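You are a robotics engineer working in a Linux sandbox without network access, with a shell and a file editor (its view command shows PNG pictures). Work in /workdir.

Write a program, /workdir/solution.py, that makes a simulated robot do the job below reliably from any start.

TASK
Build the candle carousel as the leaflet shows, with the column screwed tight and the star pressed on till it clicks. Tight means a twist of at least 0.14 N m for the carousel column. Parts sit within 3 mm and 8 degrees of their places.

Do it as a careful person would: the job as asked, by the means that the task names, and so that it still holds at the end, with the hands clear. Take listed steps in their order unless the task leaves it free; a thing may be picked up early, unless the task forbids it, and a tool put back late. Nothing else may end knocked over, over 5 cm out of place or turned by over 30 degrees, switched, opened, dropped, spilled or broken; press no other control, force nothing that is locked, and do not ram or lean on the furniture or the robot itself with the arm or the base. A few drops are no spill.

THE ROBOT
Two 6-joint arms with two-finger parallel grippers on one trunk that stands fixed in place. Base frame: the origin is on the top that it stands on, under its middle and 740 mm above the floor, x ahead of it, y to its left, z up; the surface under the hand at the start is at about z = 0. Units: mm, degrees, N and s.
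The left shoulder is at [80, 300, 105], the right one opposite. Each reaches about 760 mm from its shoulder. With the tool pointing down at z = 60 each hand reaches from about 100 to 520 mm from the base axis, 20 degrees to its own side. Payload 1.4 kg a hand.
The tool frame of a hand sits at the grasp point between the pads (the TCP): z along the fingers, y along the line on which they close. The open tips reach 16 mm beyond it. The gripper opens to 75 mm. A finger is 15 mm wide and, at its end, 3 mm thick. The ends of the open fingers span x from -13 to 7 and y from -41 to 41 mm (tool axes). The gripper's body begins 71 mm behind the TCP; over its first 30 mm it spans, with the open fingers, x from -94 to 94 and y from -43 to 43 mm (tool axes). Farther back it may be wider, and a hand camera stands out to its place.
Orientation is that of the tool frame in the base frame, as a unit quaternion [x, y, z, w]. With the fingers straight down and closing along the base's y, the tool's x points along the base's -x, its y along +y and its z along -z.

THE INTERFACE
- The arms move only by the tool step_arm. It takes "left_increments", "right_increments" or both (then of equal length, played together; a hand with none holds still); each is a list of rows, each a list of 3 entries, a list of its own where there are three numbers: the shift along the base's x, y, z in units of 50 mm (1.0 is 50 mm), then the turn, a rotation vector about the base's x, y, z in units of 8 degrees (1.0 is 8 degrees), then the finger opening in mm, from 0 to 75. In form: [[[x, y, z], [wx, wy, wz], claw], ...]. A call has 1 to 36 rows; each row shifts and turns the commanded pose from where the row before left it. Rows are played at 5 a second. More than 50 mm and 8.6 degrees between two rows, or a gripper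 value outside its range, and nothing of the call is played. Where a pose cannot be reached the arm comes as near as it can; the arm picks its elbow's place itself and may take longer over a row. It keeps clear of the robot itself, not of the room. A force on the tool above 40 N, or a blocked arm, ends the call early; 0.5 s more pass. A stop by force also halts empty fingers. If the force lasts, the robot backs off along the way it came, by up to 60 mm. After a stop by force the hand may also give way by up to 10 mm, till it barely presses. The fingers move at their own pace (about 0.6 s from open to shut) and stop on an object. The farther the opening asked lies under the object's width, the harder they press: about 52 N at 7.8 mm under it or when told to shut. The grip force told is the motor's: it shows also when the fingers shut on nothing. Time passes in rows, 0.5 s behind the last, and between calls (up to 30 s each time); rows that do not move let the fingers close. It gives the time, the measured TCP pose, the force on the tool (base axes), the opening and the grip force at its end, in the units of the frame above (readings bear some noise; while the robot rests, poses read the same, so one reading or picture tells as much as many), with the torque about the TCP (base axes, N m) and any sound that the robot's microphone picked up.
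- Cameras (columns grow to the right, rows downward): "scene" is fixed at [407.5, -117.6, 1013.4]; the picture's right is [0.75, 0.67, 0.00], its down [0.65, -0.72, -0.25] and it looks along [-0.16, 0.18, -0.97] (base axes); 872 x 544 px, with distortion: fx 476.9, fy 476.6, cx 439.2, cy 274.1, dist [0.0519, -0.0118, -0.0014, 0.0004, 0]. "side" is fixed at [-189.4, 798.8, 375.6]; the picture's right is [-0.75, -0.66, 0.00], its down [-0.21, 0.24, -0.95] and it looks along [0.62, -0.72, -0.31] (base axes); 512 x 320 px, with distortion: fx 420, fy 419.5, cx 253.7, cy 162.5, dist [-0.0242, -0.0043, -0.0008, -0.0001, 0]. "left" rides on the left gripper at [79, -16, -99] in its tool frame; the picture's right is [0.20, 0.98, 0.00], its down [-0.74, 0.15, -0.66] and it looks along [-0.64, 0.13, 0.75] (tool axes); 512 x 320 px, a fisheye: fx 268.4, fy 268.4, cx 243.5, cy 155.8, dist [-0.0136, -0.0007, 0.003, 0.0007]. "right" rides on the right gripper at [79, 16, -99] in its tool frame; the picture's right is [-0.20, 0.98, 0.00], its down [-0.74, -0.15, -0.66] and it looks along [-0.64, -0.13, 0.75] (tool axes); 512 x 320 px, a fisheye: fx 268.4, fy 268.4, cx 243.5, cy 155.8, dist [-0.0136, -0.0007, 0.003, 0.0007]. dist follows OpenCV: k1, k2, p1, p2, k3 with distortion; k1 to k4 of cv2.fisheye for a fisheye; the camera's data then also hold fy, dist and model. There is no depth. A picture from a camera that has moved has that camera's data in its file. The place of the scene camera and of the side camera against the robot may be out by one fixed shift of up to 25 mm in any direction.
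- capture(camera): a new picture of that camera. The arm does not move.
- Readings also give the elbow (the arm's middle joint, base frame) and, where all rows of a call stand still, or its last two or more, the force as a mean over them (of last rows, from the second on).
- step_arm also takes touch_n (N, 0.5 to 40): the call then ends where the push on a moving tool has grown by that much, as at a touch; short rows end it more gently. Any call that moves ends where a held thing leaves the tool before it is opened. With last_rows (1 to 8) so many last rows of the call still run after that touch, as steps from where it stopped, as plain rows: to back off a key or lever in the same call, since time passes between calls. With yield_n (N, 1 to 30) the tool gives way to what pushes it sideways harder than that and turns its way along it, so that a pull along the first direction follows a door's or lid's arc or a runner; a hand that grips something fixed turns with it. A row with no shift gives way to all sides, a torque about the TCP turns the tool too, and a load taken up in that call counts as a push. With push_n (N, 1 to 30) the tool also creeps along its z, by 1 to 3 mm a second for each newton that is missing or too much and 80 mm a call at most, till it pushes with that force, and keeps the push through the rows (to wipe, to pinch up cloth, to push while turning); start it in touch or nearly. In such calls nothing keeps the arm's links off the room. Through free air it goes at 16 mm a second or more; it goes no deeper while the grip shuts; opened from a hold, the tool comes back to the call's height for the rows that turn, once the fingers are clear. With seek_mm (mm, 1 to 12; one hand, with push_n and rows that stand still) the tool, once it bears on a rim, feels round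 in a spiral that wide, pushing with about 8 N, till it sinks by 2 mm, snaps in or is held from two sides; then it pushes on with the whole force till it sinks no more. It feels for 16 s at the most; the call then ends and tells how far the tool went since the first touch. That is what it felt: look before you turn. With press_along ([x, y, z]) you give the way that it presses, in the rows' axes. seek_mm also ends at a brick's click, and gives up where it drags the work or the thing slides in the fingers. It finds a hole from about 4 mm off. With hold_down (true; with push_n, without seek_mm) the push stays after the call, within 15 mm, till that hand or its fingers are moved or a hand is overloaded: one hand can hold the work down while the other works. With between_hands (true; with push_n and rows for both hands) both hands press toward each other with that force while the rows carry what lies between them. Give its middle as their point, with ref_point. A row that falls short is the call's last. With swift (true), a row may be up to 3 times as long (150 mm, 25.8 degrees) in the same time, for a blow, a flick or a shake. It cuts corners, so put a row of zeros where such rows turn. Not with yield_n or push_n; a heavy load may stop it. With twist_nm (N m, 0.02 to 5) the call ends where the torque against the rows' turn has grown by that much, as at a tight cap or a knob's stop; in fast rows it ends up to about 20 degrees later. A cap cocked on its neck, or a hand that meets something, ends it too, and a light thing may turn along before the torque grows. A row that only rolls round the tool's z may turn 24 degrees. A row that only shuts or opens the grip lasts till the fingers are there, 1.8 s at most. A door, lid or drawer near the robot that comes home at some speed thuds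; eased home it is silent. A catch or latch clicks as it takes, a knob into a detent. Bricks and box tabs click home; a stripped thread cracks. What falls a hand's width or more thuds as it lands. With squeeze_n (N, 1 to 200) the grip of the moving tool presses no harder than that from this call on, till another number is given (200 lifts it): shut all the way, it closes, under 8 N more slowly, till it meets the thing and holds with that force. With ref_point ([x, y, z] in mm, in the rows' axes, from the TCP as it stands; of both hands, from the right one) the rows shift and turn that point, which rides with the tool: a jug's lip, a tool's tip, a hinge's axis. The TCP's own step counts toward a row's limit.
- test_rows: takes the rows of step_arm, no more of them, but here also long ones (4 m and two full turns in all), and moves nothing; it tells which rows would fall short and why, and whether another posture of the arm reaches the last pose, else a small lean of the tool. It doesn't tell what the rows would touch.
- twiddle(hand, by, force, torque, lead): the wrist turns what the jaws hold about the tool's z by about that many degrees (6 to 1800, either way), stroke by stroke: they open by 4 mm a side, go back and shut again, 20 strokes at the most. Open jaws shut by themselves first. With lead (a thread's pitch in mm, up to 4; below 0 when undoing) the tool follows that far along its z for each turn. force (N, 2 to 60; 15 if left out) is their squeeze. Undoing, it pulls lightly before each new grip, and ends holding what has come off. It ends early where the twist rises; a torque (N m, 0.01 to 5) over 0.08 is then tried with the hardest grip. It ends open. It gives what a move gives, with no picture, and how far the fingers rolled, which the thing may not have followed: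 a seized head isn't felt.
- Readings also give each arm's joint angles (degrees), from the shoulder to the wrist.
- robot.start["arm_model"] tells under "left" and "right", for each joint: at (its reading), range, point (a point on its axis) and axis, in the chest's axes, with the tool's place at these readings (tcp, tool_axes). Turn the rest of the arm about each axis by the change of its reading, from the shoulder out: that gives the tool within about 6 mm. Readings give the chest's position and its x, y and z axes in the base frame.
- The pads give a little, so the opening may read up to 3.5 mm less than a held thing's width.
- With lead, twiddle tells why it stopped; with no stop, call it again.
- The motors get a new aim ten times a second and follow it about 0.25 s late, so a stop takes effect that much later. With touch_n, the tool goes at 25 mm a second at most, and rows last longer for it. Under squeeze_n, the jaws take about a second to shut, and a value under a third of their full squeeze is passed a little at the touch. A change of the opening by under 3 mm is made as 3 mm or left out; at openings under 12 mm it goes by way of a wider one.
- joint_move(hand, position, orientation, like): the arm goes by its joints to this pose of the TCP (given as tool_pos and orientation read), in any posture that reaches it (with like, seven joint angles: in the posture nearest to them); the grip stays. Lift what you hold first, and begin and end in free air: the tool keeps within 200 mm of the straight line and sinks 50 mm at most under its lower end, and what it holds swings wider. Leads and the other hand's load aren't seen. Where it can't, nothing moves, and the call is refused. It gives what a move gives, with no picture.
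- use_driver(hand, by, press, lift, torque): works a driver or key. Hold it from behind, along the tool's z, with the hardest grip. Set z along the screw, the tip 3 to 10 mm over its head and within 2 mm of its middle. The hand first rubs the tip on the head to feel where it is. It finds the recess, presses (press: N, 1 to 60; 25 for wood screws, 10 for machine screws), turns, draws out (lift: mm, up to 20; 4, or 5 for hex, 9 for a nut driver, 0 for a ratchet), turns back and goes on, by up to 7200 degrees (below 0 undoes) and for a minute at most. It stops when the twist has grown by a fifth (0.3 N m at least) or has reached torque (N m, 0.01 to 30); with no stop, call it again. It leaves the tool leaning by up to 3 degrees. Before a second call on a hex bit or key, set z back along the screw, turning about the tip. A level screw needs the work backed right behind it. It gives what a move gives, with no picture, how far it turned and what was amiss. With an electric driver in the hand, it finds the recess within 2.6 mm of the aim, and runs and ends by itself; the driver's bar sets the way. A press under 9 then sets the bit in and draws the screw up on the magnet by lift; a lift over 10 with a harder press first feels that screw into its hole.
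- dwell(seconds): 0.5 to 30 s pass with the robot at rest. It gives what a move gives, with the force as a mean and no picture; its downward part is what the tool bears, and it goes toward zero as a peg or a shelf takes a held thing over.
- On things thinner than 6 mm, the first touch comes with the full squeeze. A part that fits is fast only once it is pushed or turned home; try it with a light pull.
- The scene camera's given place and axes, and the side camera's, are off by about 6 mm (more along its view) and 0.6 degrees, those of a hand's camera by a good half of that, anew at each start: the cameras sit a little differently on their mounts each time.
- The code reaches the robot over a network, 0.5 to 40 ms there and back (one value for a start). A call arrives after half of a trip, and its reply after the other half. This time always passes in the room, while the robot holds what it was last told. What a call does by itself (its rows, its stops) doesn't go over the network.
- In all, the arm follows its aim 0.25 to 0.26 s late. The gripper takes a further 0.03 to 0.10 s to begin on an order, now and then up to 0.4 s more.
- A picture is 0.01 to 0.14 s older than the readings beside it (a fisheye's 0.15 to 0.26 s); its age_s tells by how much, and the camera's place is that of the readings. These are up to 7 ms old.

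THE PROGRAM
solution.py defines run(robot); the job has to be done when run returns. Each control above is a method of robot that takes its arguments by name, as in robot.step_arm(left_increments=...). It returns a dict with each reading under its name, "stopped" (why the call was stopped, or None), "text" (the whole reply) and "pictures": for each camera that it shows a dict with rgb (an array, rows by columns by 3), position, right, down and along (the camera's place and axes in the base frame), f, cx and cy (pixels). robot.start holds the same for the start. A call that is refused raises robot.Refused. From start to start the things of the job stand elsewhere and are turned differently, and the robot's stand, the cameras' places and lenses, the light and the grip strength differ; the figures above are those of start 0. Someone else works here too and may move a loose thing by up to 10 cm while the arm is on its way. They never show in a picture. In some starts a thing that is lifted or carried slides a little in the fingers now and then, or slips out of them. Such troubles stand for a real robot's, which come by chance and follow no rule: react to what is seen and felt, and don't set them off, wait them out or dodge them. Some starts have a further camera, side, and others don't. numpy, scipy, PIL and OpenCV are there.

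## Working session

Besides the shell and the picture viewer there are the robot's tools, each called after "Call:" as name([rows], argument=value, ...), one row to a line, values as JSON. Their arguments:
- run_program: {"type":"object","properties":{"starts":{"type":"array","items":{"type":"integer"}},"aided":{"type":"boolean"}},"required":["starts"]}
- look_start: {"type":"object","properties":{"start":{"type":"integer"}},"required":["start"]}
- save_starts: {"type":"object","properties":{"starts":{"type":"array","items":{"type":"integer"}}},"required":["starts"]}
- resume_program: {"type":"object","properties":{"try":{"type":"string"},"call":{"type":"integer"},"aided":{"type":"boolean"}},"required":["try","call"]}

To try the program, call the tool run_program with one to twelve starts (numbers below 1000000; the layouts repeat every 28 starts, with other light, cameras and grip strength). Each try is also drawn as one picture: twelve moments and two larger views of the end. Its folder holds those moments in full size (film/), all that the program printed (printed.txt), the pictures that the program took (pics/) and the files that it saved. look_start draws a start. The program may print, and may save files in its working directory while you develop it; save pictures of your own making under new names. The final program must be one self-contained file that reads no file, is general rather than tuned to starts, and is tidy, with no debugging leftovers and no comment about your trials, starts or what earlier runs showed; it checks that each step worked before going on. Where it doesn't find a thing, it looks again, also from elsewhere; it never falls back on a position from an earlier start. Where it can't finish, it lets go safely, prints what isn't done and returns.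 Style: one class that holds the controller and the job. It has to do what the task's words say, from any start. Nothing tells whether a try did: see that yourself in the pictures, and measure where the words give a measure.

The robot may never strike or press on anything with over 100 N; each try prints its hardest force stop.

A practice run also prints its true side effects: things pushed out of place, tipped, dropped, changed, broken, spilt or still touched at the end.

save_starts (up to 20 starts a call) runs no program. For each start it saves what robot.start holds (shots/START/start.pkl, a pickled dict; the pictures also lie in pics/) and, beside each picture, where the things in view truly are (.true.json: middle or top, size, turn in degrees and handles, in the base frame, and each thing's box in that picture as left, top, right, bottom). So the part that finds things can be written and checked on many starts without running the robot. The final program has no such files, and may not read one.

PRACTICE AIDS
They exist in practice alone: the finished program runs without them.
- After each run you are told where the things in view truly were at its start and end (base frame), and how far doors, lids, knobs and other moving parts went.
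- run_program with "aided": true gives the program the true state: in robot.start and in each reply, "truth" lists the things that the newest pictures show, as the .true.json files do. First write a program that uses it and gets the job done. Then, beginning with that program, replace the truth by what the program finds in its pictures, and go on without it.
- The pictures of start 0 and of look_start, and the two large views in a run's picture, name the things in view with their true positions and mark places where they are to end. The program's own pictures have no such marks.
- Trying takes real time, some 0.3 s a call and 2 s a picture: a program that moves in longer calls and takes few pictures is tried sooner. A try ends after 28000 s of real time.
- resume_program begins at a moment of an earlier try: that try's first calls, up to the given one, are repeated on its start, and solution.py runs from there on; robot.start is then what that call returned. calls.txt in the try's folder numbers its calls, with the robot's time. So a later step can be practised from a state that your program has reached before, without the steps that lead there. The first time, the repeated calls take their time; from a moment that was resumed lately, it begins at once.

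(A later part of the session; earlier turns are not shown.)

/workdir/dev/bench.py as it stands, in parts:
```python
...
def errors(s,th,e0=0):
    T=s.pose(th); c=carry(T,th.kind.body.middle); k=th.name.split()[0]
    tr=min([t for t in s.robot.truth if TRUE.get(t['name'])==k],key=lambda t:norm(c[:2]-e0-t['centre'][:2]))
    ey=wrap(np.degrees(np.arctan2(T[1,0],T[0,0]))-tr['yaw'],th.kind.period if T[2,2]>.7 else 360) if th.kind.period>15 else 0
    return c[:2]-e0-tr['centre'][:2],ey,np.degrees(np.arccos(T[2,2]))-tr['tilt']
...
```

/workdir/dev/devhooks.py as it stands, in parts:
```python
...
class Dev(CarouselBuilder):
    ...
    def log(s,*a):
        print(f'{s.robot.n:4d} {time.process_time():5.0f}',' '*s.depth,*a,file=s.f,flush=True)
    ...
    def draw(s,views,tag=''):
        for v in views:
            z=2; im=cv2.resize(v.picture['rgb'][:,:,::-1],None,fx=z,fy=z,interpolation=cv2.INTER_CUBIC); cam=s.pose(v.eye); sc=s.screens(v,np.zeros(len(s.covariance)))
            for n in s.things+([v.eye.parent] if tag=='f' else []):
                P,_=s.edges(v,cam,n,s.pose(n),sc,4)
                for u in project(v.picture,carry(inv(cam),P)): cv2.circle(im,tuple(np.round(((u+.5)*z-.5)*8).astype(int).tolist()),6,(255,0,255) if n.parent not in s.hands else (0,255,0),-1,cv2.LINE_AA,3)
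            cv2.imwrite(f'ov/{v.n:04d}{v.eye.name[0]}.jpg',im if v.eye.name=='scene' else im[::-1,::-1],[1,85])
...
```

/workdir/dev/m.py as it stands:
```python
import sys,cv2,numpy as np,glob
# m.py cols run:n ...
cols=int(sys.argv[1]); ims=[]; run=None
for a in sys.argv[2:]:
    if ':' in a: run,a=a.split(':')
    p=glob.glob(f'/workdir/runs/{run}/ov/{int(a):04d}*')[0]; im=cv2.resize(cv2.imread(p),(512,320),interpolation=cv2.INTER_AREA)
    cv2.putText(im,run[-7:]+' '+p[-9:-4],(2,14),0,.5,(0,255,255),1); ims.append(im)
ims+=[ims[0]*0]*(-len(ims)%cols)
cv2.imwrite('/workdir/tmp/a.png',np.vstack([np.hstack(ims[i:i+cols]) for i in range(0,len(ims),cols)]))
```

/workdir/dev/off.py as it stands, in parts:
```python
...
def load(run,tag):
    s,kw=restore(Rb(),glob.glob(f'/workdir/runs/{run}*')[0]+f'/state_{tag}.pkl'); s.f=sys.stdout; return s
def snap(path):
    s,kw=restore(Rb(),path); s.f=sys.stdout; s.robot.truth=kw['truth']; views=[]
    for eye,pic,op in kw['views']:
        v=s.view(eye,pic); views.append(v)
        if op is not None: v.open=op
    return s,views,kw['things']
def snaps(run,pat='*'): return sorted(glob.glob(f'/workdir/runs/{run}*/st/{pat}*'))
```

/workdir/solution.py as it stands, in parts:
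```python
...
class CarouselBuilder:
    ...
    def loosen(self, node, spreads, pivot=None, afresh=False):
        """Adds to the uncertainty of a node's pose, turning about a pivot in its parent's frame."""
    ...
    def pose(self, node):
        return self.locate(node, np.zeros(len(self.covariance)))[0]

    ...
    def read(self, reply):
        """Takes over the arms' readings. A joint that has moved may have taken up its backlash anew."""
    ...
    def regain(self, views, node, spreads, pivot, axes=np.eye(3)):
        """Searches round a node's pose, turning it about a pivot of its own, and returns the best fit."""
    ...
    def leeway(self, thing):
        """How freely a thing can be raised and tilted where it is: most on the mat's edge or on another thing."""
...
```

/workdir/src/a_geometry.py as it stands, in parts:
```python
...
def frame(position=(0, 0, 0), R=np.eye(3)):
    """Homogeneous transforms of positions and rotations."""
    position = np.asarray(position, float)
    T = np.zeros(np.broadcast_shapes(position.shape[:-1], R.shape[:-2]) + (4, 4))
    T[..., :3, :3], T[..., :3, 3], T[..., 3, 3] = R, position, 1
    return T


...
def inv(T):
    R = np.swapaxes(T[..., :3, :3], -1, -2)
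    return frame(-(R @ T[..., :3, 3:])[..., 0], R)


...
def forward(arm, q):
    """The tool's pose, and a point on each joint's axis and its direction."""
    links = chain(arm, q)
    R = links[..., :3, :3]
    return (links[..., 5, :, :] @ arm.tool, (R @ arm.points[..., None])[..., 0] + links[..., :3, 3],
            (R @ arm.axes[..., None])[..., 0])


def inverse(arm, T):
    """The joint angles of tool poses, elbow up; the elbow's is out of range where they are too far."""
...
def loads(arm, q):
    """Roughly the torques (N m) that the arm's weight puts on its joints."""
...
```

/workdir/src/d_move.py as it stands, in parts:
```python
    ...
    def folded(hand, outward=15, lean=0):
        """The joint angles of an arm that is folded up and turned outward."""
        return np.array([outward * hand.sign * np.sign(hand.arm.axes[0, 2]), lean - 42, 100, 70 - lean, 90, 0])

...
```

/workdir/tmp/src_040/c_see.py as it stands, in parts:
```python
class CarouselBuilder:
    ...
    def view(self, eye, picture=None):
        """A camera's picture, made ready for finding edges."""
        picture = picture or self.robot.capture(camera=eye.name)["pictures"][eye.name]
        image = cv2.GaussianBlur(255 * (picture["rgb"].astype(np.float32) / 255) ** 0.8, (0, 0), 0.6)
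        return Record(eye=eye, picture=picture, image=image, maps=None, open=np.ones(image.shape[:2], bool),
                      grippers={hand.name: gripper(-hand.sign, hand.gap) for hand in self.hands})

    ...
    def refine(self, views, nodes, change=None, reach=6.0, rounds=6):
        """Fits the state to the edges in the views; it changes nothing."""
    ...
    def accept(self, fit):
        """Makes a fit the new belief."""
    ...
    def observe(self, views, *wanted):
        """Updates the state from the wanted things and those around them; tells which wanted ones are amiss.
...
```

```bash
cd /workdir && cat src/e_find.py; sed -n 120,264p src/c_see.py
```

```text
    # ------------------------------------------------------------ finding things

    def calibrate_eye(self, hand):
        """Finds how a camera sits on its hand from the edges of the fingers."""
        for opening in (28, 75):
            self.grip(hand, opening)
            view = self.view(hand.eye)
            shifts = grid(*[np.arange(-10, 10.1, 1.0)] * 3, [0], [0], [0])
            ratings = self.scan(view, hand, self.pose(hand), shifts) - 2e-4 * norm(shifts) ** 2
            start = np.zeros(len(self.covariance))
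            start[hand.eye.slots[:3]] = -shifts[ratings.argmax(), :3] @ self.pose(hand)[:3, :3]
            fit = self.refine([view], [hand], start, 3.0, 8)
            if fit.scores[hand.name] > 0.3:
                self.accept(fit)

    def beyond_mat(self, points):
        """How far points lie outside the mat's outline."""
        return (abs(carry(inv(self.pose(self.mat)), points)[..., :2]) - (400, 150)).max(-1)

    def leeway(self, thing):
        """How freely a thing can be raised and tilted where it is: most on the mat's edge or on another thing."""
        T, body = self.pose(thing), thing.kind.body
        if thing.parent:
            return np.array([1, 2, 2])
        if thing in (self.mat, self.leaflet):
            return np.array([0.02, 0.02, 0.02])
        skin = carry(T, body.skin)
        others = [carry(self.pose(other), other.kind.body.skin) for other in self.things
                  if other not in (thing, self.mat) and not other.parent and not other.lost]
        if thing.attempts > 1 and cKDTree(np.vstack(others)[:, :2]).query(skin[:, :2])[0].min() < 3:
            return np.array([5, 10, 10])
        beyond = self.beyond_mat(skin)
        if beyond.min() < 6 and beyond.max() > -6 and self.beyond_mat(carry(T, body.middle)) > -14:
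            return np.array([3, 14, 14])
        return np.array([0.3, 0.5, 0.5] if T[2, 2] > 0.9 else [1, 5, 5])

    def lay(self, thing, T, doubt=8):
        """Takes a thing as lying free, somewhere about a pose."""
        self.attach(thing, None, T)
        self.loosen(thing, (doubt, doubt, *self.leeway(thing), 12), carry(T, thing.kind.body.middle), afresh=True)

    def look(self, hands, *wanted, search=()):
        """Looks at some things and finds them again if they have shifted; fails if one isn't there.

        search: things that are likely to have shifted.
        """
        views = [self.view(hand.eye) for hand in hands]
        for thing in search:
            self.recover(views, thing, 4)
        for thing in self.observe(views, *wanted):
            if not self.recover(views, thing):
                thing.lost = True
                raise RuntimeError(f"the {thing.name} is not where it was")

    def recover(self, views, thing, doubt=12):
        """Looks for a thing close to its believed pose: slid in the fingers, turned on its seat or shifted."""
        covariance = self.covariance.copy()
        if thing.parent in self.hands:
            self.loosen(thing, (3, 0.3, 3, 1, 6, 3), PAD)
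            pivot, axes = carry(inv(thing.local), PAD), self.pose(thing.parent)[:3, :3]
            fit = self.regain(views, thing, (6, 1, 6, 1, 12, 5), pivot, axes)
        elif thing is self.column and thing.parent:
            return self.recover(views, self.dish, doubt) and not self.observe(views, thing)
        elif thing.parent:
            self.loosen(thing, (doubt / 12, doubt / 12, doubt / 12, 3, 3, 8))
            fit = self.regain(views, thing, (doubt / 4, doubt / 4, doubt / 4, 4, 4, doubt + 2), 10 * UP)
        else:
            self.loosen(thing, (4, 4, *self.leeway(thing) / 3, 3))
            fit = self.regain(views, thing, (doubt, doubt, *self.leeway(thing), 8), thing.kind.body.middle)
        least = CLEAR + 0.05 if thing.lost and thing.kind.hold else CLEAR - 0.02 if thing is self.dish else FAINT
        if fit.scores[thing.name] < least or fit.counts[thing.name] < 30:
            self.covariance = covariance
            return False
        self.accept(fit)
        return True

    def cover(self, view, thing, points, radius=None):
        """The pixels within the outline of some points of a thing, or within a radius of any of them."""
        local, mask = carry(inv(self.pose(view.eye)) @ self.pose(thing), points), np.zeros(view.open.shape, np.uint8)
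        local = local[local[:, 2] > 0.3 * norm(local)]
        pixels = project(view.picture, local).round().astype(np.int32)
        if radius:
            for pixel, distance in zip(pixels.tolist(), norm(local)):
                cv2.circle(mask, pixel, int(radius * view.picture["f"] / distance), 1, -1)
        elif len(pixels):
            cv2.fillConvexPoly(mask, cv2.convexHull(pixels), 1)
        return cv2.dilate(mask, np.ones((5, 5))) > 0

    def colours(self, view, thing):
        """Which pixels have which paint; those that another known thing covers tell nothing.

        A part that has been handled may have fallen into the dish, where brass shows only by its shading.
        """
        colours, known = paints(view.picture["rgb"]), ~view.open
        for other in self.things:
            if other.lost or self.mat in (thing, other) or self.rides_on(other, thing):
                continue
            skin = other.kind.body.skin
            if other is self.dish and thing.attempts > 1:
                shaded = np.clip(cv2.GaussianBlur(edge_maps(view.image).max(0), (0, 0), 2) * 5 - 0.5, 0, 1)
                colours["brass"] = np.where(self.cover(view, other, skin), shaded, colours["brass"])
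                if thing.kind.paint == "brass":
                    known |= self.cover(view, other, skin[(skin[:, 2] > 8.15) | (norm(skin) > 75)], 3)
            else:
                known |= self.cover(view, other, skin)
        return {name: np.where(known, 0.4, paint) for name, paint in colours.items()}

    def probes(self, thing, rest):
        """Points just inside a resting thing and what rides on it, and just round it: colour, points and weight."""
        dice, body = np.random.default_rng(0), thing.kind.body
        count = int(np.clip(body.radius, 40, 200))
        riders = [other for other in self.things if self.rides_on(other, thing)]
        skin = carry(rest, body.skin)
        walls, halo = ConvexHull(skin[:, :2]).equations, dice.choice(skin, count)
        gaps = dice.uniform(3, 3 + body.radius / 4, (count, 1))
        halo[:, :2] *= ((gaps - walls[:, 2]) / np.maximum(halo[:, :2] @ walls[:, :2].T, 1e-6)).min(1, keepdims=True)
        probes = [(thing.kind.paint, halo, -0.5)]
        for rider in riders:
            body = rider.kind.body
            points = dice.choice(body.skin[body.skin[:, 2] < 100], count)
            points += unit(body.middle - points) * dice.uniform(1, 1 + body.radius / 8, (count, 1))
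            placed = rest @ inv(self.pose(thing)) @ self.pose(rider)
            probes.append((rider.kind.paint, carry(placed, points), 1 / len(riders)))
        return probes

    def patches(self, view, thing):
        """The poses on the table at which a thing fills its colour best, with ratings."""
        kind, camera, colours = thing.kind, inv(self.pose(view.eye)), self.colours(view, thing)
        coloured = cv2.dilate(colours[kind.paint], np.ones((5, 5))) > 0.45
        step, turns = max(kind.body.radius / 25, 3), np.arange(0, 360, 15 if kind.period == 15 else 7.5)
        spots = grid(np.arange(100, 680, step), np.arange(-680, 681, step), [0])
        in_dish = (norm(spots - self.pose(self.dish)[:3, 3]) < 80) & (thing is not self.dish)
        spots[:, 2] = 7.5 if thing is self.mat else 8 * (self.beyond_mat(spots) < 0) + 8 * in_dish
        if thing is self.leaflet:
            spots, turns = spots[self.beyond_mat(spots) > 50], turns[abs(turns - 270) < 50]
        elif thing is not self.mat and view.eye is not self.scene:
            spots = spots[norm(carry(camera, spots)) < 560]
        found = []
        for tilt in kind.rests:
            rest = turn(tilt, (1, 0, 0)) @ frame(-kind.body.middle)
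            rest[2, 3] -= carry(rest, kind.body.skin)[:, 2].min()
            middles, probes = carry(camera, spots + carry(rest, kind.body.middle)), self.probes(thing, rest)
            painted = sample(coloured, project(view.picture, middles), False) | (kind.body.radius > 200)
            likely = spots[painted & (middles[:, 2] > 0)]
            poses, ratings = [], []
            for T in turn(turns[turns < (360 if tilt else kind.period)]):
                rating = -0.15 * (tilt != kind.rests[0] and thing.attempts < 2)
                if view.eye is not self.scene and kind.hold:
                    rating -= np.maximum(norm(carry(camera, likely)) - 350, 0) / 700
                for paint, points, weight in probes:
                    local = np.float32(likely[:, None] @ camera[:3, :3].T + carry(camera @ T, points))
                    rating += weight * sample(colours[paint], project(view.picture, local), 0.4).mean(1)
                poses.append(frame(likely) @ T @ rest)
                ratings.append(rating)
            poses, ratings = np.concatenate(poses), np.concatenate(ratings)
            marks = carry(poses, kind.body.middle + np.diag((0, 0, 20))[1:]).reshape(-1, 6)
            found += [(ratings[i], poses[i]) for i in peaks(ratings, marks, 30, max(3 * step, 18)) if ratings[i] > 0.2]
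        return found

    def sightings(self, view, thing):
        """The few patches of a thing's colour whose edges look most like it."""
        screens, reach = self.screens(view, np.zeros(len(self.covariance))), max(thing.kind.body.radius / 15, 3)
        changes = np.random.default_rng(0).normal(size=(4000, 6)) * (reach, reach, 1, 3, 3, 4)
        return sorted(self.patches(view, thing), key=lambda patch: -patch[0] - 1.5 * self.scan(
            view, thing, patch[1], changes, carry(patch[1], thing.kind.body.middle), screens).max())[:5]

    def hunt(self, view, thing):
        """Searches a picture for a thing anywhere on the table; tells whether it is there.

        Less will do where the thing was last seen, and for brass on the bare wood, where its edges are faint.
        """
        before, finds = (thing.parent, thing.local, self.covariance.copy()), []
        body, last, far = thing.kind.body, self.middle(thing), view.eye is self.scene
        for rating, T in self.sightings(view, thing):
            self.lay(thing, T, 40)
            reach = max(body.radius / 15, 3)
            fit = self.regain([view], thing, (reach, reach, *self.leeway(thing), 5), body.middle)
            middle = carry(T, body.middle)
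            faint = thing.kind.paint == "brass" and self.beyond_mat(middle) > 8 and not far
            score = fit.scores[thing.name] + max(0.12 * (norm(middle - last) < 25), 0.06 * faint)
            if score > (CLEAR if far else 0.57) and fit.counts[thing.name] > min(body.radius, 70):
                finds.append((rating + 1.5 * score, T, fit))
        thing.parent, thing.local, self.covariance = before
        sure, T, fit = max(finds, key=lambda find: find[0], default=(0, None, None))
        if sure < (FAR_RATINGS.get(thing.name, 1.4) if far else 1.4):
            return False
        self.lay(thing, T, 40)
        self.accept(fit)
        thing.lost = False
        return True

    def shadow(self, picture, hand, q):
        """How far each pixel of the scene picture lies from an arm at some angles."""
        centres, radii = self.balls(hand, q)
        local, free = carry(inv(self.pose(self.scene)), centres), np.ones(picture["rgb"].shape[:2], np.uint8)
        for pixel, radius in zip(project(picture, local), (radii + 10) * picture["f"] / local[:, 2]):
            cv2.circle(free, pixel.round().astype(int).tolist(), int(radius), 0, -1)
        return np.minimum(cv2.distanceTransform(free, cv2.DIST_L2, 3), 25)

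    def overview(self):
        """The scene camera's view, merged from pictures with the arms folded out of its way."""
        picture = dict(self.robot.start["pictures"]["scene"])
        spots = grid(range(120, 560, 20), range(-540, 541, 20), [10])
        table = project(picture, carry(inv(self.pose(self.scene)), spots))
        free = np.zeros(picture["rgb"].shape[:2], np.float32)
        for _ in range(3):
            for hand in self.hands:
                folds = [self.folded(hand, *fold) for fold in ((15, 0), (-25, 0), (55, 0), (60, 30), (100, 30))]
                seen = [sample(np.maximum(free, self.shadow(picture, hand, q)), table, 0).sum() for q in folds]
                self.travel(hand, folds[np.argmax(seen)])
            rgb = self.robot.capture(camera="scene")["pictures"]["scene"]["rgb"]
            now = np.minimum(*[self.shadow(picture, hand, hand.q) for hand in self.hands])
            share = cv2.GaussianBlur(np.float32((now > free) | (free == 0)), (0, 0), 2)[..., None]
            picture["rgb"], free = np.uint8(picture["rgb"] * (1 - share) + rgb * share), np.maximum(free, now)
            if sample(free, table, 25).min() > 10:
                break
        view = self.view(self.scene, picture)
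        view.open = free > 0
        return view

    def glance(self, hand, target):
        """Turns a hand's camera toward a point, staying above all that may stand on the table."""
        bearing = angle(hand.arm.axes[0], np.array([1.0, 0, 0]), target - hand.arm.points[0])
        self.stand_off(hand, np.array([np.clip(bearing, -70, 70), -25, 100, 86, 90, 0]))

    def haunts(self, thing):
        """Places to look for a thing: where it was and below, where the scene camera sees its like, and all over."""
        last = self.middle(thing)
        for _ in range(2 * (last[2] > -100)):
            yield self.middle(thing)
        if last[2] > 60 and thing.attempts > 1:
            yield from [np.r_[last[:2], 20]] * 2
        view = self.overview()
        if self.hunt(view, thing):
            thing.lost = True
            yield from [self.middle(thing)] * 2
        yield from [carry(T, thing.kind.body.middle) for _, T in self.sightings(view, thing)][:3]
        yield from sorted(grid((200, 400), range(-480, 481, 160), [20]), key=lambda place: norm(place - last))

    def find(self, thing, high=False):
        """Gets a good look at a thing with a free hand's camera, wherever it has gone."""
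        for attempt, target in enumerate(self.haunts(thing)):
            hand = min((hand for hand in self.hands if not hand.held),
                       key=lambda hand: abs(norm(target - hand.arm.points[0]) - 300 - 150 * (attempt % 2)))
            self.park(self.other(hand))
            if high or not self.watch(hand, target, (230, 180, 290, 360), (45, 57, 33, 22), without=[thing]):
                self.glance(hand, target)
            views, fixed = [self.view(hand.eye)], thing.parent or not thing.kind.hold
            amiss = self.observe(views, thing if fixed else self.mat)
            if fixed and (not amiss or self.recover(views, thing, 25)):
                thing.lost = False
                return
            if thing.parent and attempt == 0:
                self.find(thing.parent)
            elif self.hunt(views[0], thing):
                return
        thing.lost = True
        raise RuntimeError(f"the {thing.name} can't be found")

    def align(self, hand):
        """Learns roughly where an arm truly points, from a first glance at the dish."""
        self.park(self.other(hand))
        self.glance(hand, self.pose(self.dish)[:3, 3])
        views = [self.view(hand.eye)]
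        self.loosen(self.dish, (4, 4, *self.leeway(self.dish) / 3, 3))
        eye = (inv(self.pose(self.dish)) @ self.pose(hand.eye))[:3, 3]
        fit = self.regain(views, self.dish, (12, 12, 6, 3, 3, 3), eye)
        if fit.scores[self.dish.name] > CLEAR:
            self.accept(fit)
            self.observe(views, self.dish)

    def calibrate_arm(self, hand):
        """Learns an arm's errors by looking at the dish from several sides."""
        self.park(self.other(hand))
        for distance, elevation, bearing in ((300, 45, 0), (230, 55, 60), (210, 25, -30), (210, 30, 30)):
            centre = self.pose(self.dish)[:3, 3]
            sight = rot(UP * (bearing + 90)) @ (centre - hand.arm.points[0])
            distances, elevations = (distance, distance + 40), (elevation, elevation - 12)
            if self.watch(hand, centre, distances, elevations, sight, without=[self.dish]):
                views = [self.view(hand.eye)]
                if self.observe(views, self.dish) and not self.recover(views, self.dish):
                    self.find(self.dish)

    def survey(self):
        """Raises the arms, finds everything on the table and ties the cameras and the arms to it.

        If a thing is missing, the small brass parts get a close look, as one may have been taken for another.
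        """
        for hand in self.hands:
            self.follow(hand, hand.q + np.outer(np.linspace(0.25, 1, 4), (0, -18, 0, 0, 0, 0)))
            self.park(hand)
            self.calibrate_eye(hand)
        view = self.overview()
        for thing in self.things:
            if thing.parent is None:
                self.hunt(view, thing)
        for thing in (self.mat, self.dish):
            if thing.lost:
                self.find(thing, high=True)
        for hand in self.hands:
            self.align(hand)
        if self.leaflet.lost:
            with suppress(RuntimeError):
                self.find(self.leaflet, high=True)
        self.find(self.column, high=True)
        for hand in self.hands:
            self.calibrate_arm(hand)
        missing = [thing for thing in self.things if thing.lost and thing is not self.leaflet]
        doubtful = [thing for thing in (self.wheel, self.yoke, self.star) if missing and not thing.lost]
        for thing in doubtful + missing:
            with suppress(RuntimeError):
                self.find(thing)

    # ------------------------------------------------------------ seeing

    def view(self, eye, picture=None):
        """A camera's picture, made ready for finding edges."""
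        picture = picture or self.robot.capture(camera=eye.name)["pictures"][eye.name]
        image = cv2.GaussianBlur(255 * (picture["rgb"].astype(np.float32) / 255) ** 0.8, (0, 0), 0.6)
        return Record(eye=eye, picture=picture, image=image, maps=None, open=np.ones(image.shape[:2], bool),
                      grippers={hand.name: gripper(-hand.sign, hand.gap) for hand in self.hands})

    def screens(self, view, change):
        """The bodies that can hide others, each with its node and pose."""
        return [(node, node.kind.body if node.kind else view.grippers[node.name], self.locate(node, change)[0])
                for node in [*self.hands, *self.things]
                if node is not self.mat and (node.kind or view.eye is not self.scene)]

    @staticmethod
    def edges(view, camera, node, T, screens, spacing=3.0):
        """The points and tangents of a node's edges that the camera should see when it is at T."""
        body = node.kind.body if node.kind else view.grippers[node.name]
        eye = carry(inv(T), camera[:3, 3])
        distance = max(norm(eye - body.middle), 60)
        points, tangents, normals = outline(body, eye, spacing * distance / view.picture["f"])
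        local = carry(inv(camera) @ T, points)
        pixels = project(view.picture, local)
        seen = inside(view.picture, pixels) & sample(view.open, pixels, False) & (local[:, 2] > 0.45 * norm(local))
        probes = points + 0.12 * normals
        for _, screen, at in [(node, body, T)] + [s for s in screens if s[0] is not node] if node.kind else []:
            M = inv(at) @ T
            seen[seen] = ~hidden(screen, carry(M, eye), carry(M, probes[seen]))
        return carry(T, points[seen]), tangents[seen] @ T[:3, :3].T

    @staticmethod
    def imaged(view, camera, points, tangents):
        """The pixels and normals of edge points, and how the pixels follow the points."""
        local = carry(inv(camera), points)
        pixels = project(view.picture, local[:, None] + np.vstack([np.zeros(3), 0.01 * camera[:3, :3]]))
        flow = (pixels[:, 1:] - pixels[:, :1]) / 0.01
        return pixels[:, 0], unit(np.einsum("nk,nkj->nj", tangents, flow))[:, ::-1] * [1, -1], flow

    def refine(self, views, nodes, change=None, reach=6.0, rounds=6):
        """Fits the state to the edges in the views; it changes nothing."""
        prior = np.linalg.inv(self.covariance)
        change = np.zeros(len(prior)) if change is None else change.copy()
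        edges, reaches = {}, {}
        for step in range(rounds):
            information, pull, tally = prior.copy(), -prior @ change, {node.name: np.zeros(2) for node in nodes}
            placed = {node.name: self.locate(node, change) for node in nodes}
            for view in views:
                camera, camera_twists = self.locate(view.eye, change)
                screens = self.screens(view, change) if step in (0, rounds - 3) else None
                for node in nodes:
                    key, (T, twists) = (view.eye.name, node.name), placed[node.name]
                    if screens is not None:
                        points, tangents = self.edges(view, camera, node, T, screens)
                        edges[key] = carry(inv(T), points), tangents @ T[:3, :3]
                    if len(edges[key][0]) < 6:
                        continue
                    points, twists = carry(T, edges[key][0]), twists - camera_twists
                    pixels, normals, flow = self.imaged(view, camera, points, edges[key][1] @ T[:3, :3].T)
                    slope = np.einsum("nkj,nj->nk", flow, normals)
                    J = np.c_[slope, np.cross(points, slope) * RAD]
                    doubt = np.sqrt(np.mean(np.sum(J @ (twists @ self.covariance @ twists.T) * J, 1)))
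                    within = reaches.setdefault(key, np.clip(2 * doubt, 1.5, reach)) ** max(1 - step / (rounds - 2), 0)
                    offset, clear = match(view.image, pixels, normals, within)
                    weight = clear / (1 + (offset / 0.6 / within) ** 2) / (1.2 * within ** 2) / (1 + clear.sum() / 150)
                    information += twists.T @ (J.T * weight @ J) @ twists
                    pull += twists.T @ (J.T @ (weight * offset))
                    tally[node.name] += clear @ (abs(offset) < 0.9), len(offset)
            change += np.linalg.solve(information, pull)
        return Record(change=change, information=information, surprise=change @ prior @ change,
                      scores={name: hits / max(count, 20) for name, (hits, count) in tally.items()},
                      counts={name: count for name, (_, count) in tally.items()})

    def accept(self, fit):
        """Makes a fit the new belief."""
        for hand in self.hands:
            hand.errors += fit.change[hand.error_slots].reshape(3, 6)
        for node in [self.scene, *self.things] + [n for hand in self.hands for n in (hand, hand.parent, hand.eye)]:
            node.local = nudge(node.local, fit.change[node.slots])
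        covariance = np.linalg.inv(fit.information)
        self.covariance = (covariance + covariance.T) / 2

    def scan(self, view, node, T, changes, pivot=None, screens=()):
        """How well the picture's edges bear out each small change of a node's pose T."""
        if view.maps is None:
            view.maps = edge_maps(view.image)
        camera = self.pose(view.eye)
        points, tangents = self.edges(view, camera, node, T, screens)
        if len(points) < 12:
            return np.zeros(len(changes))
        chosen = np.linspace(0, len(points) - 1, min(len(points), 90)).astype(int)
        pixels, normals, flow = self.imaged(view, camera, points[chosen], tangents[chosen])
        levers = points[chosen] - (T[:3, 3] if pivot is None else pivot)
        flow = np.concatenate([flow, np.cross(levers[:, :, None], flow, axis=1) * RAD], 1).astype(np.float32)
        u, v = ((changes.astype(np.float32) @ flow[..., k].T + (pixels[:, k] + 0.5).astype(np.float32)).astype(np.int32)
                for k in (0, 1))
        direction = np.round(np.arctan2(normals[:, 1], normals[:, 0]) / np.pi * 12).astype(int) % 12
        _, height, width = view.maps.shape
        return view.maps[direction, v.clip(0, height - 1), u.clip(0, width - 1)].mean(1)

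    def regain(self, views, node, spreads, pivot, axes=np.eye(3)):
        """Searches round a node's pose, turning it about a pivot of its own, and returns the best fit."""
        dice, still = np.random.default_rng(0), np.zeros(len(self.covariance))
        screens, poses = [self.screens(view, still) for view in views], [self.pose(node)]
        for count, scale, kept in ((40000, 1, 8), (4000, 0.3, 5), (2000, 0.1, 3)):
            rated = []
            for T in poses:
                changes = ((dice.normal(size=(count, 6)) * spreads * scale).reshape(-1, 3) @ axes.T).reshape(-1, 6)
                changes[0], at = 0, carry(T, pivot)
                ratings = sum(self.scan(view, node, T, changes, at, hiding) for view, hiding in zip(views, screens))
                rated += [(ratings[i], nudge(frame(at), changes[i]) @ frame(-at) @ T)
                          for i in peaks(ratings, changes, kept if scale == 1 else 1, 7)]
            poses = [T for _, T in sorted(rated, key=lambda entry: -entry[0])[:kept]]
        fits = []
        for moved in inv(self.pose(node.parent)) @ np.array(poses + [self.pose(node)]):
            moved = unspun(node.kind, moved, node.local)
            change = still.copy()
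            change[node.slots] = np.r_[moved[:3, 3] - node.local[:3, 3], rotvec(moved[:3, :3] @ node.local[:3, :3].T)]
            fits.append(self.refine(views, [node], change, 3.0, 7))
        return max(fits, key=lambda fit: fit.scores[node.name])

    def observe(self, views, *wanted):
        """Updates the state from the wanted things and those around them; tells which wanted ones are amiss.

        The last one has to be in view; the others count only if they are.
        """
        eyes = np.array([self.pose(view.eye)[:3, 3] for view in views])
        nodes = list(wanted)
        for thing in self.things:
            near = norm(eyes - self.pose(thing)[:3, 3]).min() < 380
            if thing not in wanted and (near or thing is self.mat) and thing is not self.leaflet and not thing.lost:
                nodes.append(thing)
            if thing.parent is None:
                self.loosen(thing, (0.1, 0.1, 0.01, 0.01, 0.01, 0.05))
        fit = self.refine(views, nodes)
        built = [node.name for node in nodes if self.rides_on(node, self.dish) and not node.lost
                 and (node is not wanted[-1] or node is self.column)]
        firm = sum((fit.scores[name] - 0.36) * fit.counts[name] for name in built) > 0
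        seen = [node for node in nodes if fit.scores[node.name] > (0.2 if firm and node.name in built else CLEAR)]
        amiss = [node for node in wanted if node not in seen and (fit.counts[node.name] > 60 or node is wanted[-1])]
        if any(fit.counts[node.name] for node in nodes if node not in seen):
            fit = self.refine(views, seen, fit.change, 2.0, 4)
        self.accept(fit)
        return amiss
```

```bash
cd /workdir && ls runs/043_start155/ov | head -20; ls runs/043_start155/st | head -30; ls runs/043_start155/pics | head -20; cat dev/off.py; python dev/m.py 2 043_start155:44 46 54 67
```

```text
0008l.jpg
0016r.jpg
0027s.jpg
0035r.jpg
0038r.jpg
0039r.jpg
0044l.jpg
0046l.jpg
0051r.jpg
0054l.jpg
0059l.jpg
0064r.jpg
0067l.jpg
0072l.jpg
0077r.jpg
0079r.jpg
0082r.jpg
0085r.jpg
0088r.jpg
0091r.jpg
0027_0_hunt_bell.pkl
0027_0_hunt_bell2.pkl
0027_0_hunt_collar.pkl
0027_0_hunt_column.pkl
0027_0_hunt_dish.pkl
0027_0_hunt_leaflet.pkl
0027_0_hunt_mat.pkl
0027_0_hunt_rack.pkl
0027_0_hunt_star.pkl
0027_0_hunt_wheel.pkl
0027_0_hunt_yoke.pkl
0035_0_observe_dish.pkl
0038_0_hunt_column.pkl
0038_0_observe_mat.pkl
0039_0_hunt_column.pkl
0039_0_observe_mat.pkl
0044_0_observe_dish.pkl
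0044_0_recover_dish.pkl
0046_0_hunt_dish.pkl
0046_0_observe_dish.pkl
0046_0_recover_dish.pkl
0051_0_observe_dish.pkl
0051_0_recover_dish.pkl
0054_0_observe_dish.pkl
0054_0_recover_dish.pkl
0059_0_hunt_dish.pkl
0059_0_observe_dish.pkl
0059_0_recover_dish.pkl
0064_0_observe_dish.pkl
0067_0_observe_dish.pkl
000_left.json
000_left.png
000_right.json
000_right.png
000_scene.json
000_scene.png
000_side.json
000_side.png
007_left.json
007_left.png
009_left.json
009_left.png
017_right.json
017_right.png
019_right.json
019_right.png
026_scene.json
026_scene.png
033_scene.json
033_scene.png
import os; os.environ["OPENBLAS_NUM_THREADS"]="1"
import sys,json,os,glob; sys.path.insert(0,'/workdir')
exec(''.join(open(f).read() for f in sorted(glob.glob('/workdir/src/[a-f]_*.py')))+open('/workdir/dev/devhooks.py').read())
os.chdir('/workdir/tmp')
class Rb: start={}; Refused=Exception
def load(run,tag):
    s,kw=restore(Rb(),glob.glob(f'/workdir/runs/{run}*')[0]+f'/state_{tag}.pkl'); s.f=sys.stdout; return s
def snap(path):
    s,kw=restore(Rb(),path); s.f=sys.stdout; s.robot.truth=kw['truth']; views=[]
    for eye,pic,op in kw['views']:
        v=s.view(eye,pic); views.append(v)
        if op is not None: v.open=op
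    return s,views,kw['things']
def snaps(run,pat='*'): return sorted(glob.glob(f'/workdir/runs/{run}*/st/{pat}*'))
```

View /workdir/tmp/a.png

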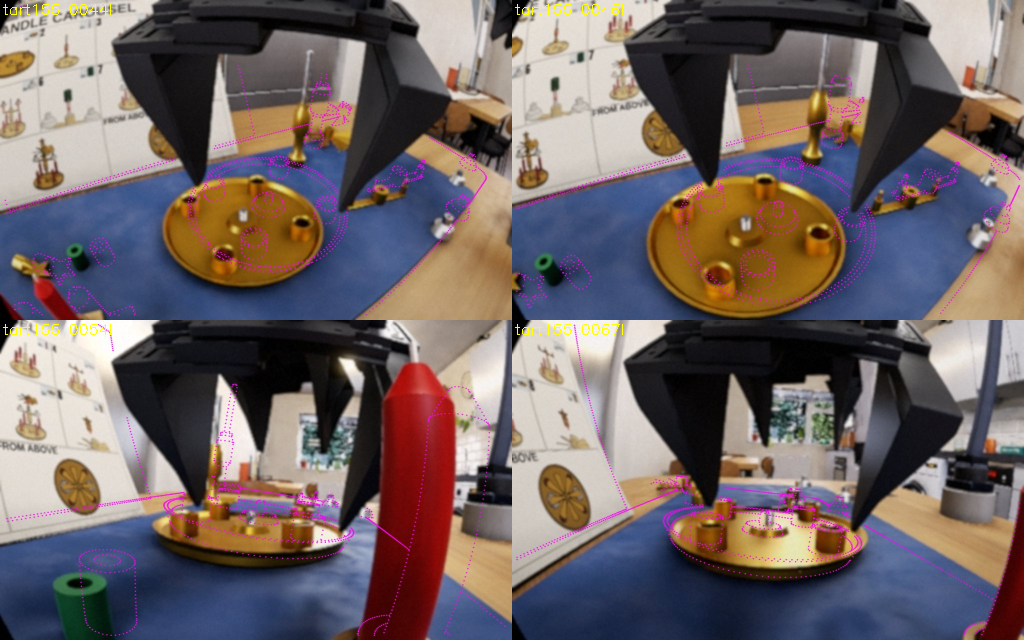

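```bash
cd /workdir && ./final.sh && cp solution.py tmp/solution_1010.py && ls runs/043_start155/pics | sed -n 20,44p | tr '\n' ' '; sed -n 26,40p runs/043_start155/calls.txt | cut -c1-160; cat > tmp/al.py <<'EOF'
exec(open('/workdir/dev/off.py').read())
import time
for f in ['0044_0_observe','0046_0_observe','0059_0_observe','0054_0_observe']:
    s,views,things=snap(snaps('043_start155',f)[0]); hand=s.left; s.fits=[]
    s.loosen(s.dish,(4,4,*s.leeway(s.dish)/3,3))
    eye=(inv(s.pose(s.dish))@s.pose(hand.eye))[:3,3]
    t=time.time(); fit=s.regain(views,s.dish,(12,12,6,3,3,3),eye)
    print(f,[round(x.scores['dish'],2) for x in s.fits],fit.surprise,fit.change[hand.error_slots][:6],time.time()-t, hand.errors[0])
EOF
python tmp/al.py; sed -n 60,135p <(sed -n 150,363p src/a_geometry.py) | sed -n 24,56p
```

```text
033_scene.png 034_scene.json 034_scene.png 038_left.json 038_left.png 045_right.json 045_right.png 048_right.json 048_right.png 049_right.json 049_right.png 057_left.json 057_left.png 059_left.json 059_left.png 066_right.json 066_right.png 070_left.json 070_left.png 077_left.json 077_left.png 083_right.json 083_right.png 087_left.json 087_left.png 26 41.2 s capture
27 41.4 s capture
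28 75.4 s step_arm
29 76.2 s joint_move
30 76.2 s capture
31 80.7 s step_arm
32 81.5 s joint_move
33 85.8 s step_arm
34 86.6 s joint_move
35 86.6 s capture
36 89.4 s step_arm
37 90.1 s joint_move
38 90.2 s capture
39 92.3 s capture
40 98.3 s step_arm
0044_0_observe [np.float64(0.48), np.float64(0.48), np.float64(0.5), np.float64(0.09)] 7.1236521483406365 [ 1.57 -1.13  0.   -2.45 -1.66 -0.53] 0.5348653793334961 [0. 0. 0. 0. 0. 0.]
0046_0_observe [np.float64(0.5), np.float64(0.49), np.float64(0.49), np.float64(0.06)] 8.762555976077175 [ 1.99 -0.91  0.26 -2.78 -1.26  0.1 ] 0.3843252658843994 [0. 0. 0. 0. 0. 0.]
0059_0_observe [np.float64(0.51), np.float64(0.51), np.float64(0.51), np.float64(0.06)] 8.954423096670395 [ 1.91 -1.01  0.3  -2.62 -1.3   0.29] 0.39401793479919434 [0. 0. 0. 0. 0. 0.]
0054_0_observe [np.float64(0.48), np.float64(0.48), np.float64(0.49), np.float64(0.18)] 4.831879155564189 [ 0.69 -1.07  0.27 -0.67 -0.68 -3.05] 0.3744843006134033 [0. 0. 0. 0. 0. 0.]
        b = y * scale + 2 * k[3] * x * y + k[2] * (r2 + 2 * y * y)
    return np.stack([picture["f"] * a + picture["cx"], picture["fy"] * b + picture["cy"]], -1)


def inside(picture, pixels, border=4):
    return ((pixels > border) & (pixels < np.array(picture["rgb"].shape[1::-1]) - border - 1)).all(-1)


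def match(image, pixels, normals, reach):
    """For each edge point: how far along its normal the likeliest edge lies, and how clear it is."""
    offsets = np.arange(-np.ceil(2.5 * reach + 1), np.ceil(2.5 * reach + 1) + 0.1, 0.5)
    strip = 0
    for side in (-1, 0, 1):
        spots = (pixels + side * normals[:, ::-1] * [1, -1])[:, None] + offsets[:, None] * normals[:, None]
        strip = strip + cv2.remap(image, spots.astype(np.float32), None, cv2.INTER_LINEAR,
                                  borderMode=cv2.BORDER_REPLICATE) / 3
    slope = norm(strip[:, 3:] - strip[:, :-3])
    a, b, c = slope[:, :-2], slope[:, 1:-1], slope[:, 2:]
    peak = (b >= a) & (b > c)
    place = offsets[2:-3] + 0.25 + 0.25 * (a - c) / np.minimum(a - 2 * b + c, -1e-6) * peak
    clear = peak * b * b / (b * b + 20 ** 2)
    best = np.arange(len(b)), (clear * b ** 0.3 * np.exp(-0.5 * (place / reach) ** 2)).argmax(1)
    return place[best], clear[best] * np.exp(-0.25 * (place[best] / reach) ** 2)


def edge_maps(image):
    """How clearly each pixel lies on an edge, for twelve directions of its normal."""
    gx, gy = (cv2.Sobel(image, cv2.CV_32F, *order, scale=1 / 8) for order in ((1, 0), (0, 1)))
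    xx, yy, xy = (gx * gx).sum(2), (gy * gy).sum(2), (gx * gy).sum(2)
    maps = []
    for direction in np.arange(12) * np.pi / 12:
        c, s = float(np.cos(direction)), float(np.sin(direction))
        across = c * c * xx + s * s * yy + 2 * c * s * xy
```

```bash
cd /workdir && cat > tmp/al2.py <<'EOF'
exec(open('/workdir/dev/off.py').read())
def cam(p):
    u,_,v=np.linalg.svd(np.transpose([p['right'],p['down'],p['along']])); return frame(p['position'],u@v)
s,views,things=snap(snaps('043_start155','0044_0_observe')[0]); mount=inv(forward(s.left.arm,s.left.q)[0])@cam(views[0].picture); pic=dict(views[0].picture)
s,_,things=snap(snaps('043_start155','0035_0_observe')[0]); hand=s.left
j=json.load(open('/workdir/runs/043_start155/pics/038_left.json')); 
for k in ('position','right','down','along'): pic[k]=j[k]
pic['rgb']=cv2.imread('/workdir/runs/043_start155/pics/038_left.png')[:,:,::-1].copy()
hand.q=inverse(hand.arm,cam(pic)@inv(mount)); hand.loads=loads(hand.arm,hand.q); print(hand.q)
s.right.q=s.folded(s.right)
views=[s.view(hand.eye,pic)]; s.fits=[]
s.loosen(s.dish,(4,4,*s.leeway(s.dish)/3,3))
eye=(inv(s.pose(s.dish))@s.pose(hand.eye))[:3,3]
fit=s.regain(views,s.dish,(12,12,6,3,3,3),eye); print([round(x.scores['dish'],2) for x in s.fits],fit.counts,fit.change[hand.error_slots][:6])
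f2=s.refine(views,[s.dish],fit.change,3.0,7); print(f2.scores)
s.accept(fit); views[0].n=1; s.draw(views); os.system('cp ov/0001l.jpg a.jpg')
print(s.observe(views,s.dish))
EOF
python tmp/al2.py; python - <<'EOF'
import re,glob
for f in sorted(glob.glob('/workdir/runs/04[03]_start*/log.txt')):
    L=open(f).read().split('> find column')[0]
    print(f[14:26],re.findall(r'look dish:([\d.]+)',L), re.findall(r'eye \w+ (\[.*?\])',L))
EOF
```

```text
[ 38.99 -24.75 100.51  85.93  90.38   0.07]
[np.float64(0.36), np.float64(0.35), np.float64(0.33), np.float64(0.09)] {'dish': np.float64(638.0)} [ 0.79 -0.86 -0.92 -1.62 -2.9  -0.95]
{'dish': np.float64(0.35771670764263314)}
  35     1  look dish:0.36/637 rack:0.08/28 candle:0.36/48 candle 2:0.29/38 candle 3:0.05/32 candle 4:0.00/10 sur 3 AMISS dish
[namespace(name='dish', parent=None, local=array([[  1.  ,  -0.02,  -0.01, 337.07],
       [  0.02,   1.  ,   0.  , 103.89],
       [  0.01,  -0.  ,   1.  ,   8.05],
       [  0.  ,   0.  ,   0.  ,   1.  ]]), slots=array([84, 85, 86, 87, 88, 89]), kind=namespace(paint='brass', body=namespace(cones=array([[  0.  ,   0.  ,   0.  ,   0.  ,  79.6 ,   0.  ,   0.  ,  -1.  ],
       [  0.  ,   0.  ,  79.6 ,   0.  ,  86.1 ,  13.2 ,   0.9 ,  -0.44],
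       [  0.  ,   0.  ,  86.1 ,  13.2 ,  82.9 ,  13.2 ,   0.  ,   1.  ],
       [  0.  ,   0.  ,  82.9 ,  13.2 ,  79.  ,   8.1 ,  -0.79,   0.61],
       [  0.  ,   0.  ,  79.  ,   8.1 ,  18.  ,   8.1 ,   0.  ,   1.  ],
       [  0.  ,   0.  ,  18.  ,   8.1 ,  15.  ,  14.1 ,   0.89,   0.45],
       [  0.  ,   0.  ,  15.  ,  14.1 ,   3.9 ,  14.1 ,   0.  ,   1.  ],
       [  0.  ,   0.  ,   3.9 ,  14.1 ,   3.9 ,  25.  ,   1.  ,  -0.  ],
       [  0.  ,   0.  ,   3.9 ,  25.  ,   2.9 ,  26.  ,   0.71,   0.71],
       [  0.  ,   0.  ,   2.9 ,  26.  ,   0.  ,  26.  ,   0.  ,   1.  ],
       [ 43.84,  43.84,  11.4 ,   8.2 ,  11.4 ,  26.2 ,   1.  ,  -0.  ],
       [ 43.84,  43.84,  11.4 ,  26.2 ,   9.6 ,  26.2 ,   0.  ,   1.  ],
       [ 43.84,  43.84,   9.6 ,  26.2 ,   8.  ,  23.9 ,  -0.82,   0.57],
       [ 43.84,  43.84,   8.  ,  23.9 ,   8.  ,   8.1 ,  -1.  ,  -0.  ],
       [-43.84,  43.84,  11.4 ,   8.2 ,  11.4 ,  26.2 ,   1.  ,  -0.  ],
       [-43.84,  43.84,  11.4 ,  26.2 ,   9.6 ,  26.2 ,   0.  ,   1.  ],
       [-43.84,  43.84,   9.6 ,  26.2 ,   8.  ,  23.9 ,  -0.82,   0.57],
       [-43.84,  43.84,   8.  ,  23.9 ,   8.  ,   8.1 ,  -1.  ,  -0.  ],
       [-43.84, -43.84,  11.4 ,   8.2 ,  11.4 ,  26.2 ,   1.  ,  -0.  ],
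       [-43.84, -43.84,  11.4 ,  26.2 ,   9.6 ,  26.2 ,   0.  ,   1.  ],
       [-43.84, -43.84,   9.6 ,  26.2 ,   8.  ,  23.9 ,  -0.82,   0.57],
       [-43.84, -43.84,   8.  ,  23.9 ,   8.  ,   8.1 ,  -1.  ,  -0.  ],
       [ 43.84, -43.84,  11.4 ,   8.2 ,  11.4 ,  26.2 ,   1.  ,  -0.  ],
       [ 43.84, -43.84,  11.4 ,  26.2 ,   9.6 ,  26.2 ,   0.  ,   1.  ],
       [ 43.84, -43.84,   9.6 ,  26.2 ,   8.  ,  23.9 ,  -0.82,   0.57],
       [ 43.84, -43.84,   8.  ,  23.9 ,   8.  ,   8.1 ,  -1.  ,  -0.  ]]), rings=array([[  0.  ,   0.  ,  79.6 ,   0.  ,   0.53,  -0.85],
       [  0.  ,   0.  ,  86.1 ,  13.2 ,   0.85,   0.53],
       [  0.  ,   0.  ,  82.9 ,  13.2 ,  -0.44,   0.9 ],
       [  0.  ,   0.  ,  79.  ,   8.1 ,  -0.44,   0.9 ],
       [  0.  ,   0.  ,  18.  ,   8.1 ,   0.53,   0.85],
       [  0.  ,   0.  ,  15.  ,  14.1 ,   0.53,   0.85],
       [  0.  ,   0.  ,   3.9 ,  14.1 ,   0.71,   0.71],
       [  0.  ,   0.  ,   3.9 ,  25.  ,   0.92,   0.38],
       [  0.  ,   0.  ,   2.9 ,  26.  ,   0.38,   0.92],
       [ 43.84,  43.84,  11.4 ,   8.2 ,   1.  ,  -0.  ],
       [ 43.84,  43.84,  11.4 ,  26.2 ,   0.71,   0.71],
       [ 43.84,  43.84,   9.6 ,  26.2 ,  -0.46,   0.89],
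       [ 43.84,  43.84,   8.  ,  23.9 ,  -0.95,   0.3 ],
       [ 43.84,  43.84,   8.  ,   8.1 ,  -1.  ,  -0.  ],
       [-43.84,  43.84,  11.4 ,   8.2 ,   1.  ,  -0.  ],
       [-43.84,  43.84,  11.4 ,  26.2 ,   0.71,   0.71],
       [-43.84,  43.84,   9.6 ,  26.2 ,  -0.46,   0.89],
       [-43.84,  43.84,   8.  ,  23.9 ,  -0.95,   0.3 ],
       [-43.84,  43.84,   8.  ,   8.1 ,  -1.  ,  -0.  ],
       [-43.84, -43.84,  11.4 ,   8.2 ,   1.  ,  -0.  ],
       [-43.84, -43.84,  11.4 ,  26.2 ,   0.71,   0.71],
       [-43.84, -43.84,   9.6 ,  26.2 ,  -0.46,   0.89],
       [-43.84, -43.84,   8.  ,  23.9 ,  -0.95,   0.3 ],
       [-43.84, -43.84,   8.  ,   8.1 ,  -1.  ,  -0.  ],
       [ 43.84, -43.84,  11.4 ,   8.2 ,   1.  ,  -0.  ],
       [ 43.84, -43.84,  11.4 ,  26.2 ,   0.71,   0.71],
       [ 43.84, -43.84,   9.6 ,  26.2 ,  -0.46,   0.89],
       [ 43.84, -43.84,   8.  ,  23.9 ,  -0.95,   0.3 ],
       [ 43.84, -43.84,   8.  ,   8.1 ,  -1.  ,  -0.  ]]), lines=array([], shape=(0, 3, 3), dtype=float64), hulls=[], skin=array([[  0.  ,   0.  ,   0.  ],
       [  0.  ,   0.  ,   0.  ],
       [  0.  ,   0.  ,   0.  ],
       ...,
       [ 44.98, -51.76,  12.05],
       [ 49.08, -49.89,  12.05],
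       [ 51.52, -46.09,  12.05]], shape=(2330, 3)), middle=array([-0.03,  0.  , 13.1 ]), radius=np.float64(86.126858823127)), period=90, hold=None, width=None, rests=(0,)), arm=None, lost=False, seat=None, attempts=0, misses=0)]
040_start112 ['0.69', '0.59'] ['[0.86 0.82]', '[0.83 0.9 ]']
040_start115 ['0.64', '0.53'] ['[0.85 0.85]', '[0.87 0.92]']
040_start127 ['0.56', '0.64'] ['[0.83 0.87]', '[0.9  0.86]']
040_start129 ['0.47', '0.54'] ['[0.78 0.87]', '[0.87 0.92]']
040_start131 ['0.64', '0.54'] ['[0.85 0.86]', '[0.87 0.92]']
040_start132 ['0.69', '0.53'] ['[0.87 0.82]', '[0.82 0.93]']
040_start133 ['0.59', '0.63'] ['[0.83 0.86]', '[0.89 0.91]']
040_start134 ['0.59', '0.59'] ['[0.84 0.83]', '[0.88 0.93]']
040_start137 ['0.65', '0.66'] ['[0.85 0.87]', '[0.91 0.88]']
040_start138 ['0.64', '0.55'] ['[0.82 0.85]', '[0.88 0.91]']
040_start143 ['0.60', '0.53'] ['[0.83 0.87]', '[0.87 0.93]']
040_start151 ['0.62', '0.63'] ['[0.82 0.83]', '[0.84 0.87]']
043_start137 ['0.65', '0.63'] ['[0.86 0.86]', '[0.91 0.9 ]']
043_start143 ['0.59', '0.55'] ['[0.83 0.87]', '[0.88 0.92]']
043_start150 ['0.45', '0.47'] ['[0.81 0.82]', '[0.86 0.91]']
043_start152 ['0.69', '0.56'] ['[0.86 0.84]', '[0.89 0.9 ]']
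043_start153 ['0.60', '0.55'] ['[0.8  0.87]', '[0.82 0.92]']
043_start154 ['0.57', '0.63'] ['[0.81 0.85]', '[0.89 0.91]']
043_start155 ['0.55'] ['[0.85 0.8 ]', '[0.88 0.93]']
043_start156 ['0.61', '0.61'] ['[0.81 0.86]', '[0.89 0.87]']
043_start157 ['0.61', '0.63'] ['[0.82 0.89]', '[0.89 0.89]']
043_start158 ['0.63', '0.60'] ['[0.86 0.85]', '[0.9  0.91]']
043_start163 ['0.66', '0.60'] ['[0.82 0.9 ]', '[0.89 0.85]']
043_start171 ['0.64', '0.63'] ['[0.84 0.87]', '[0.87 0.88]']
```

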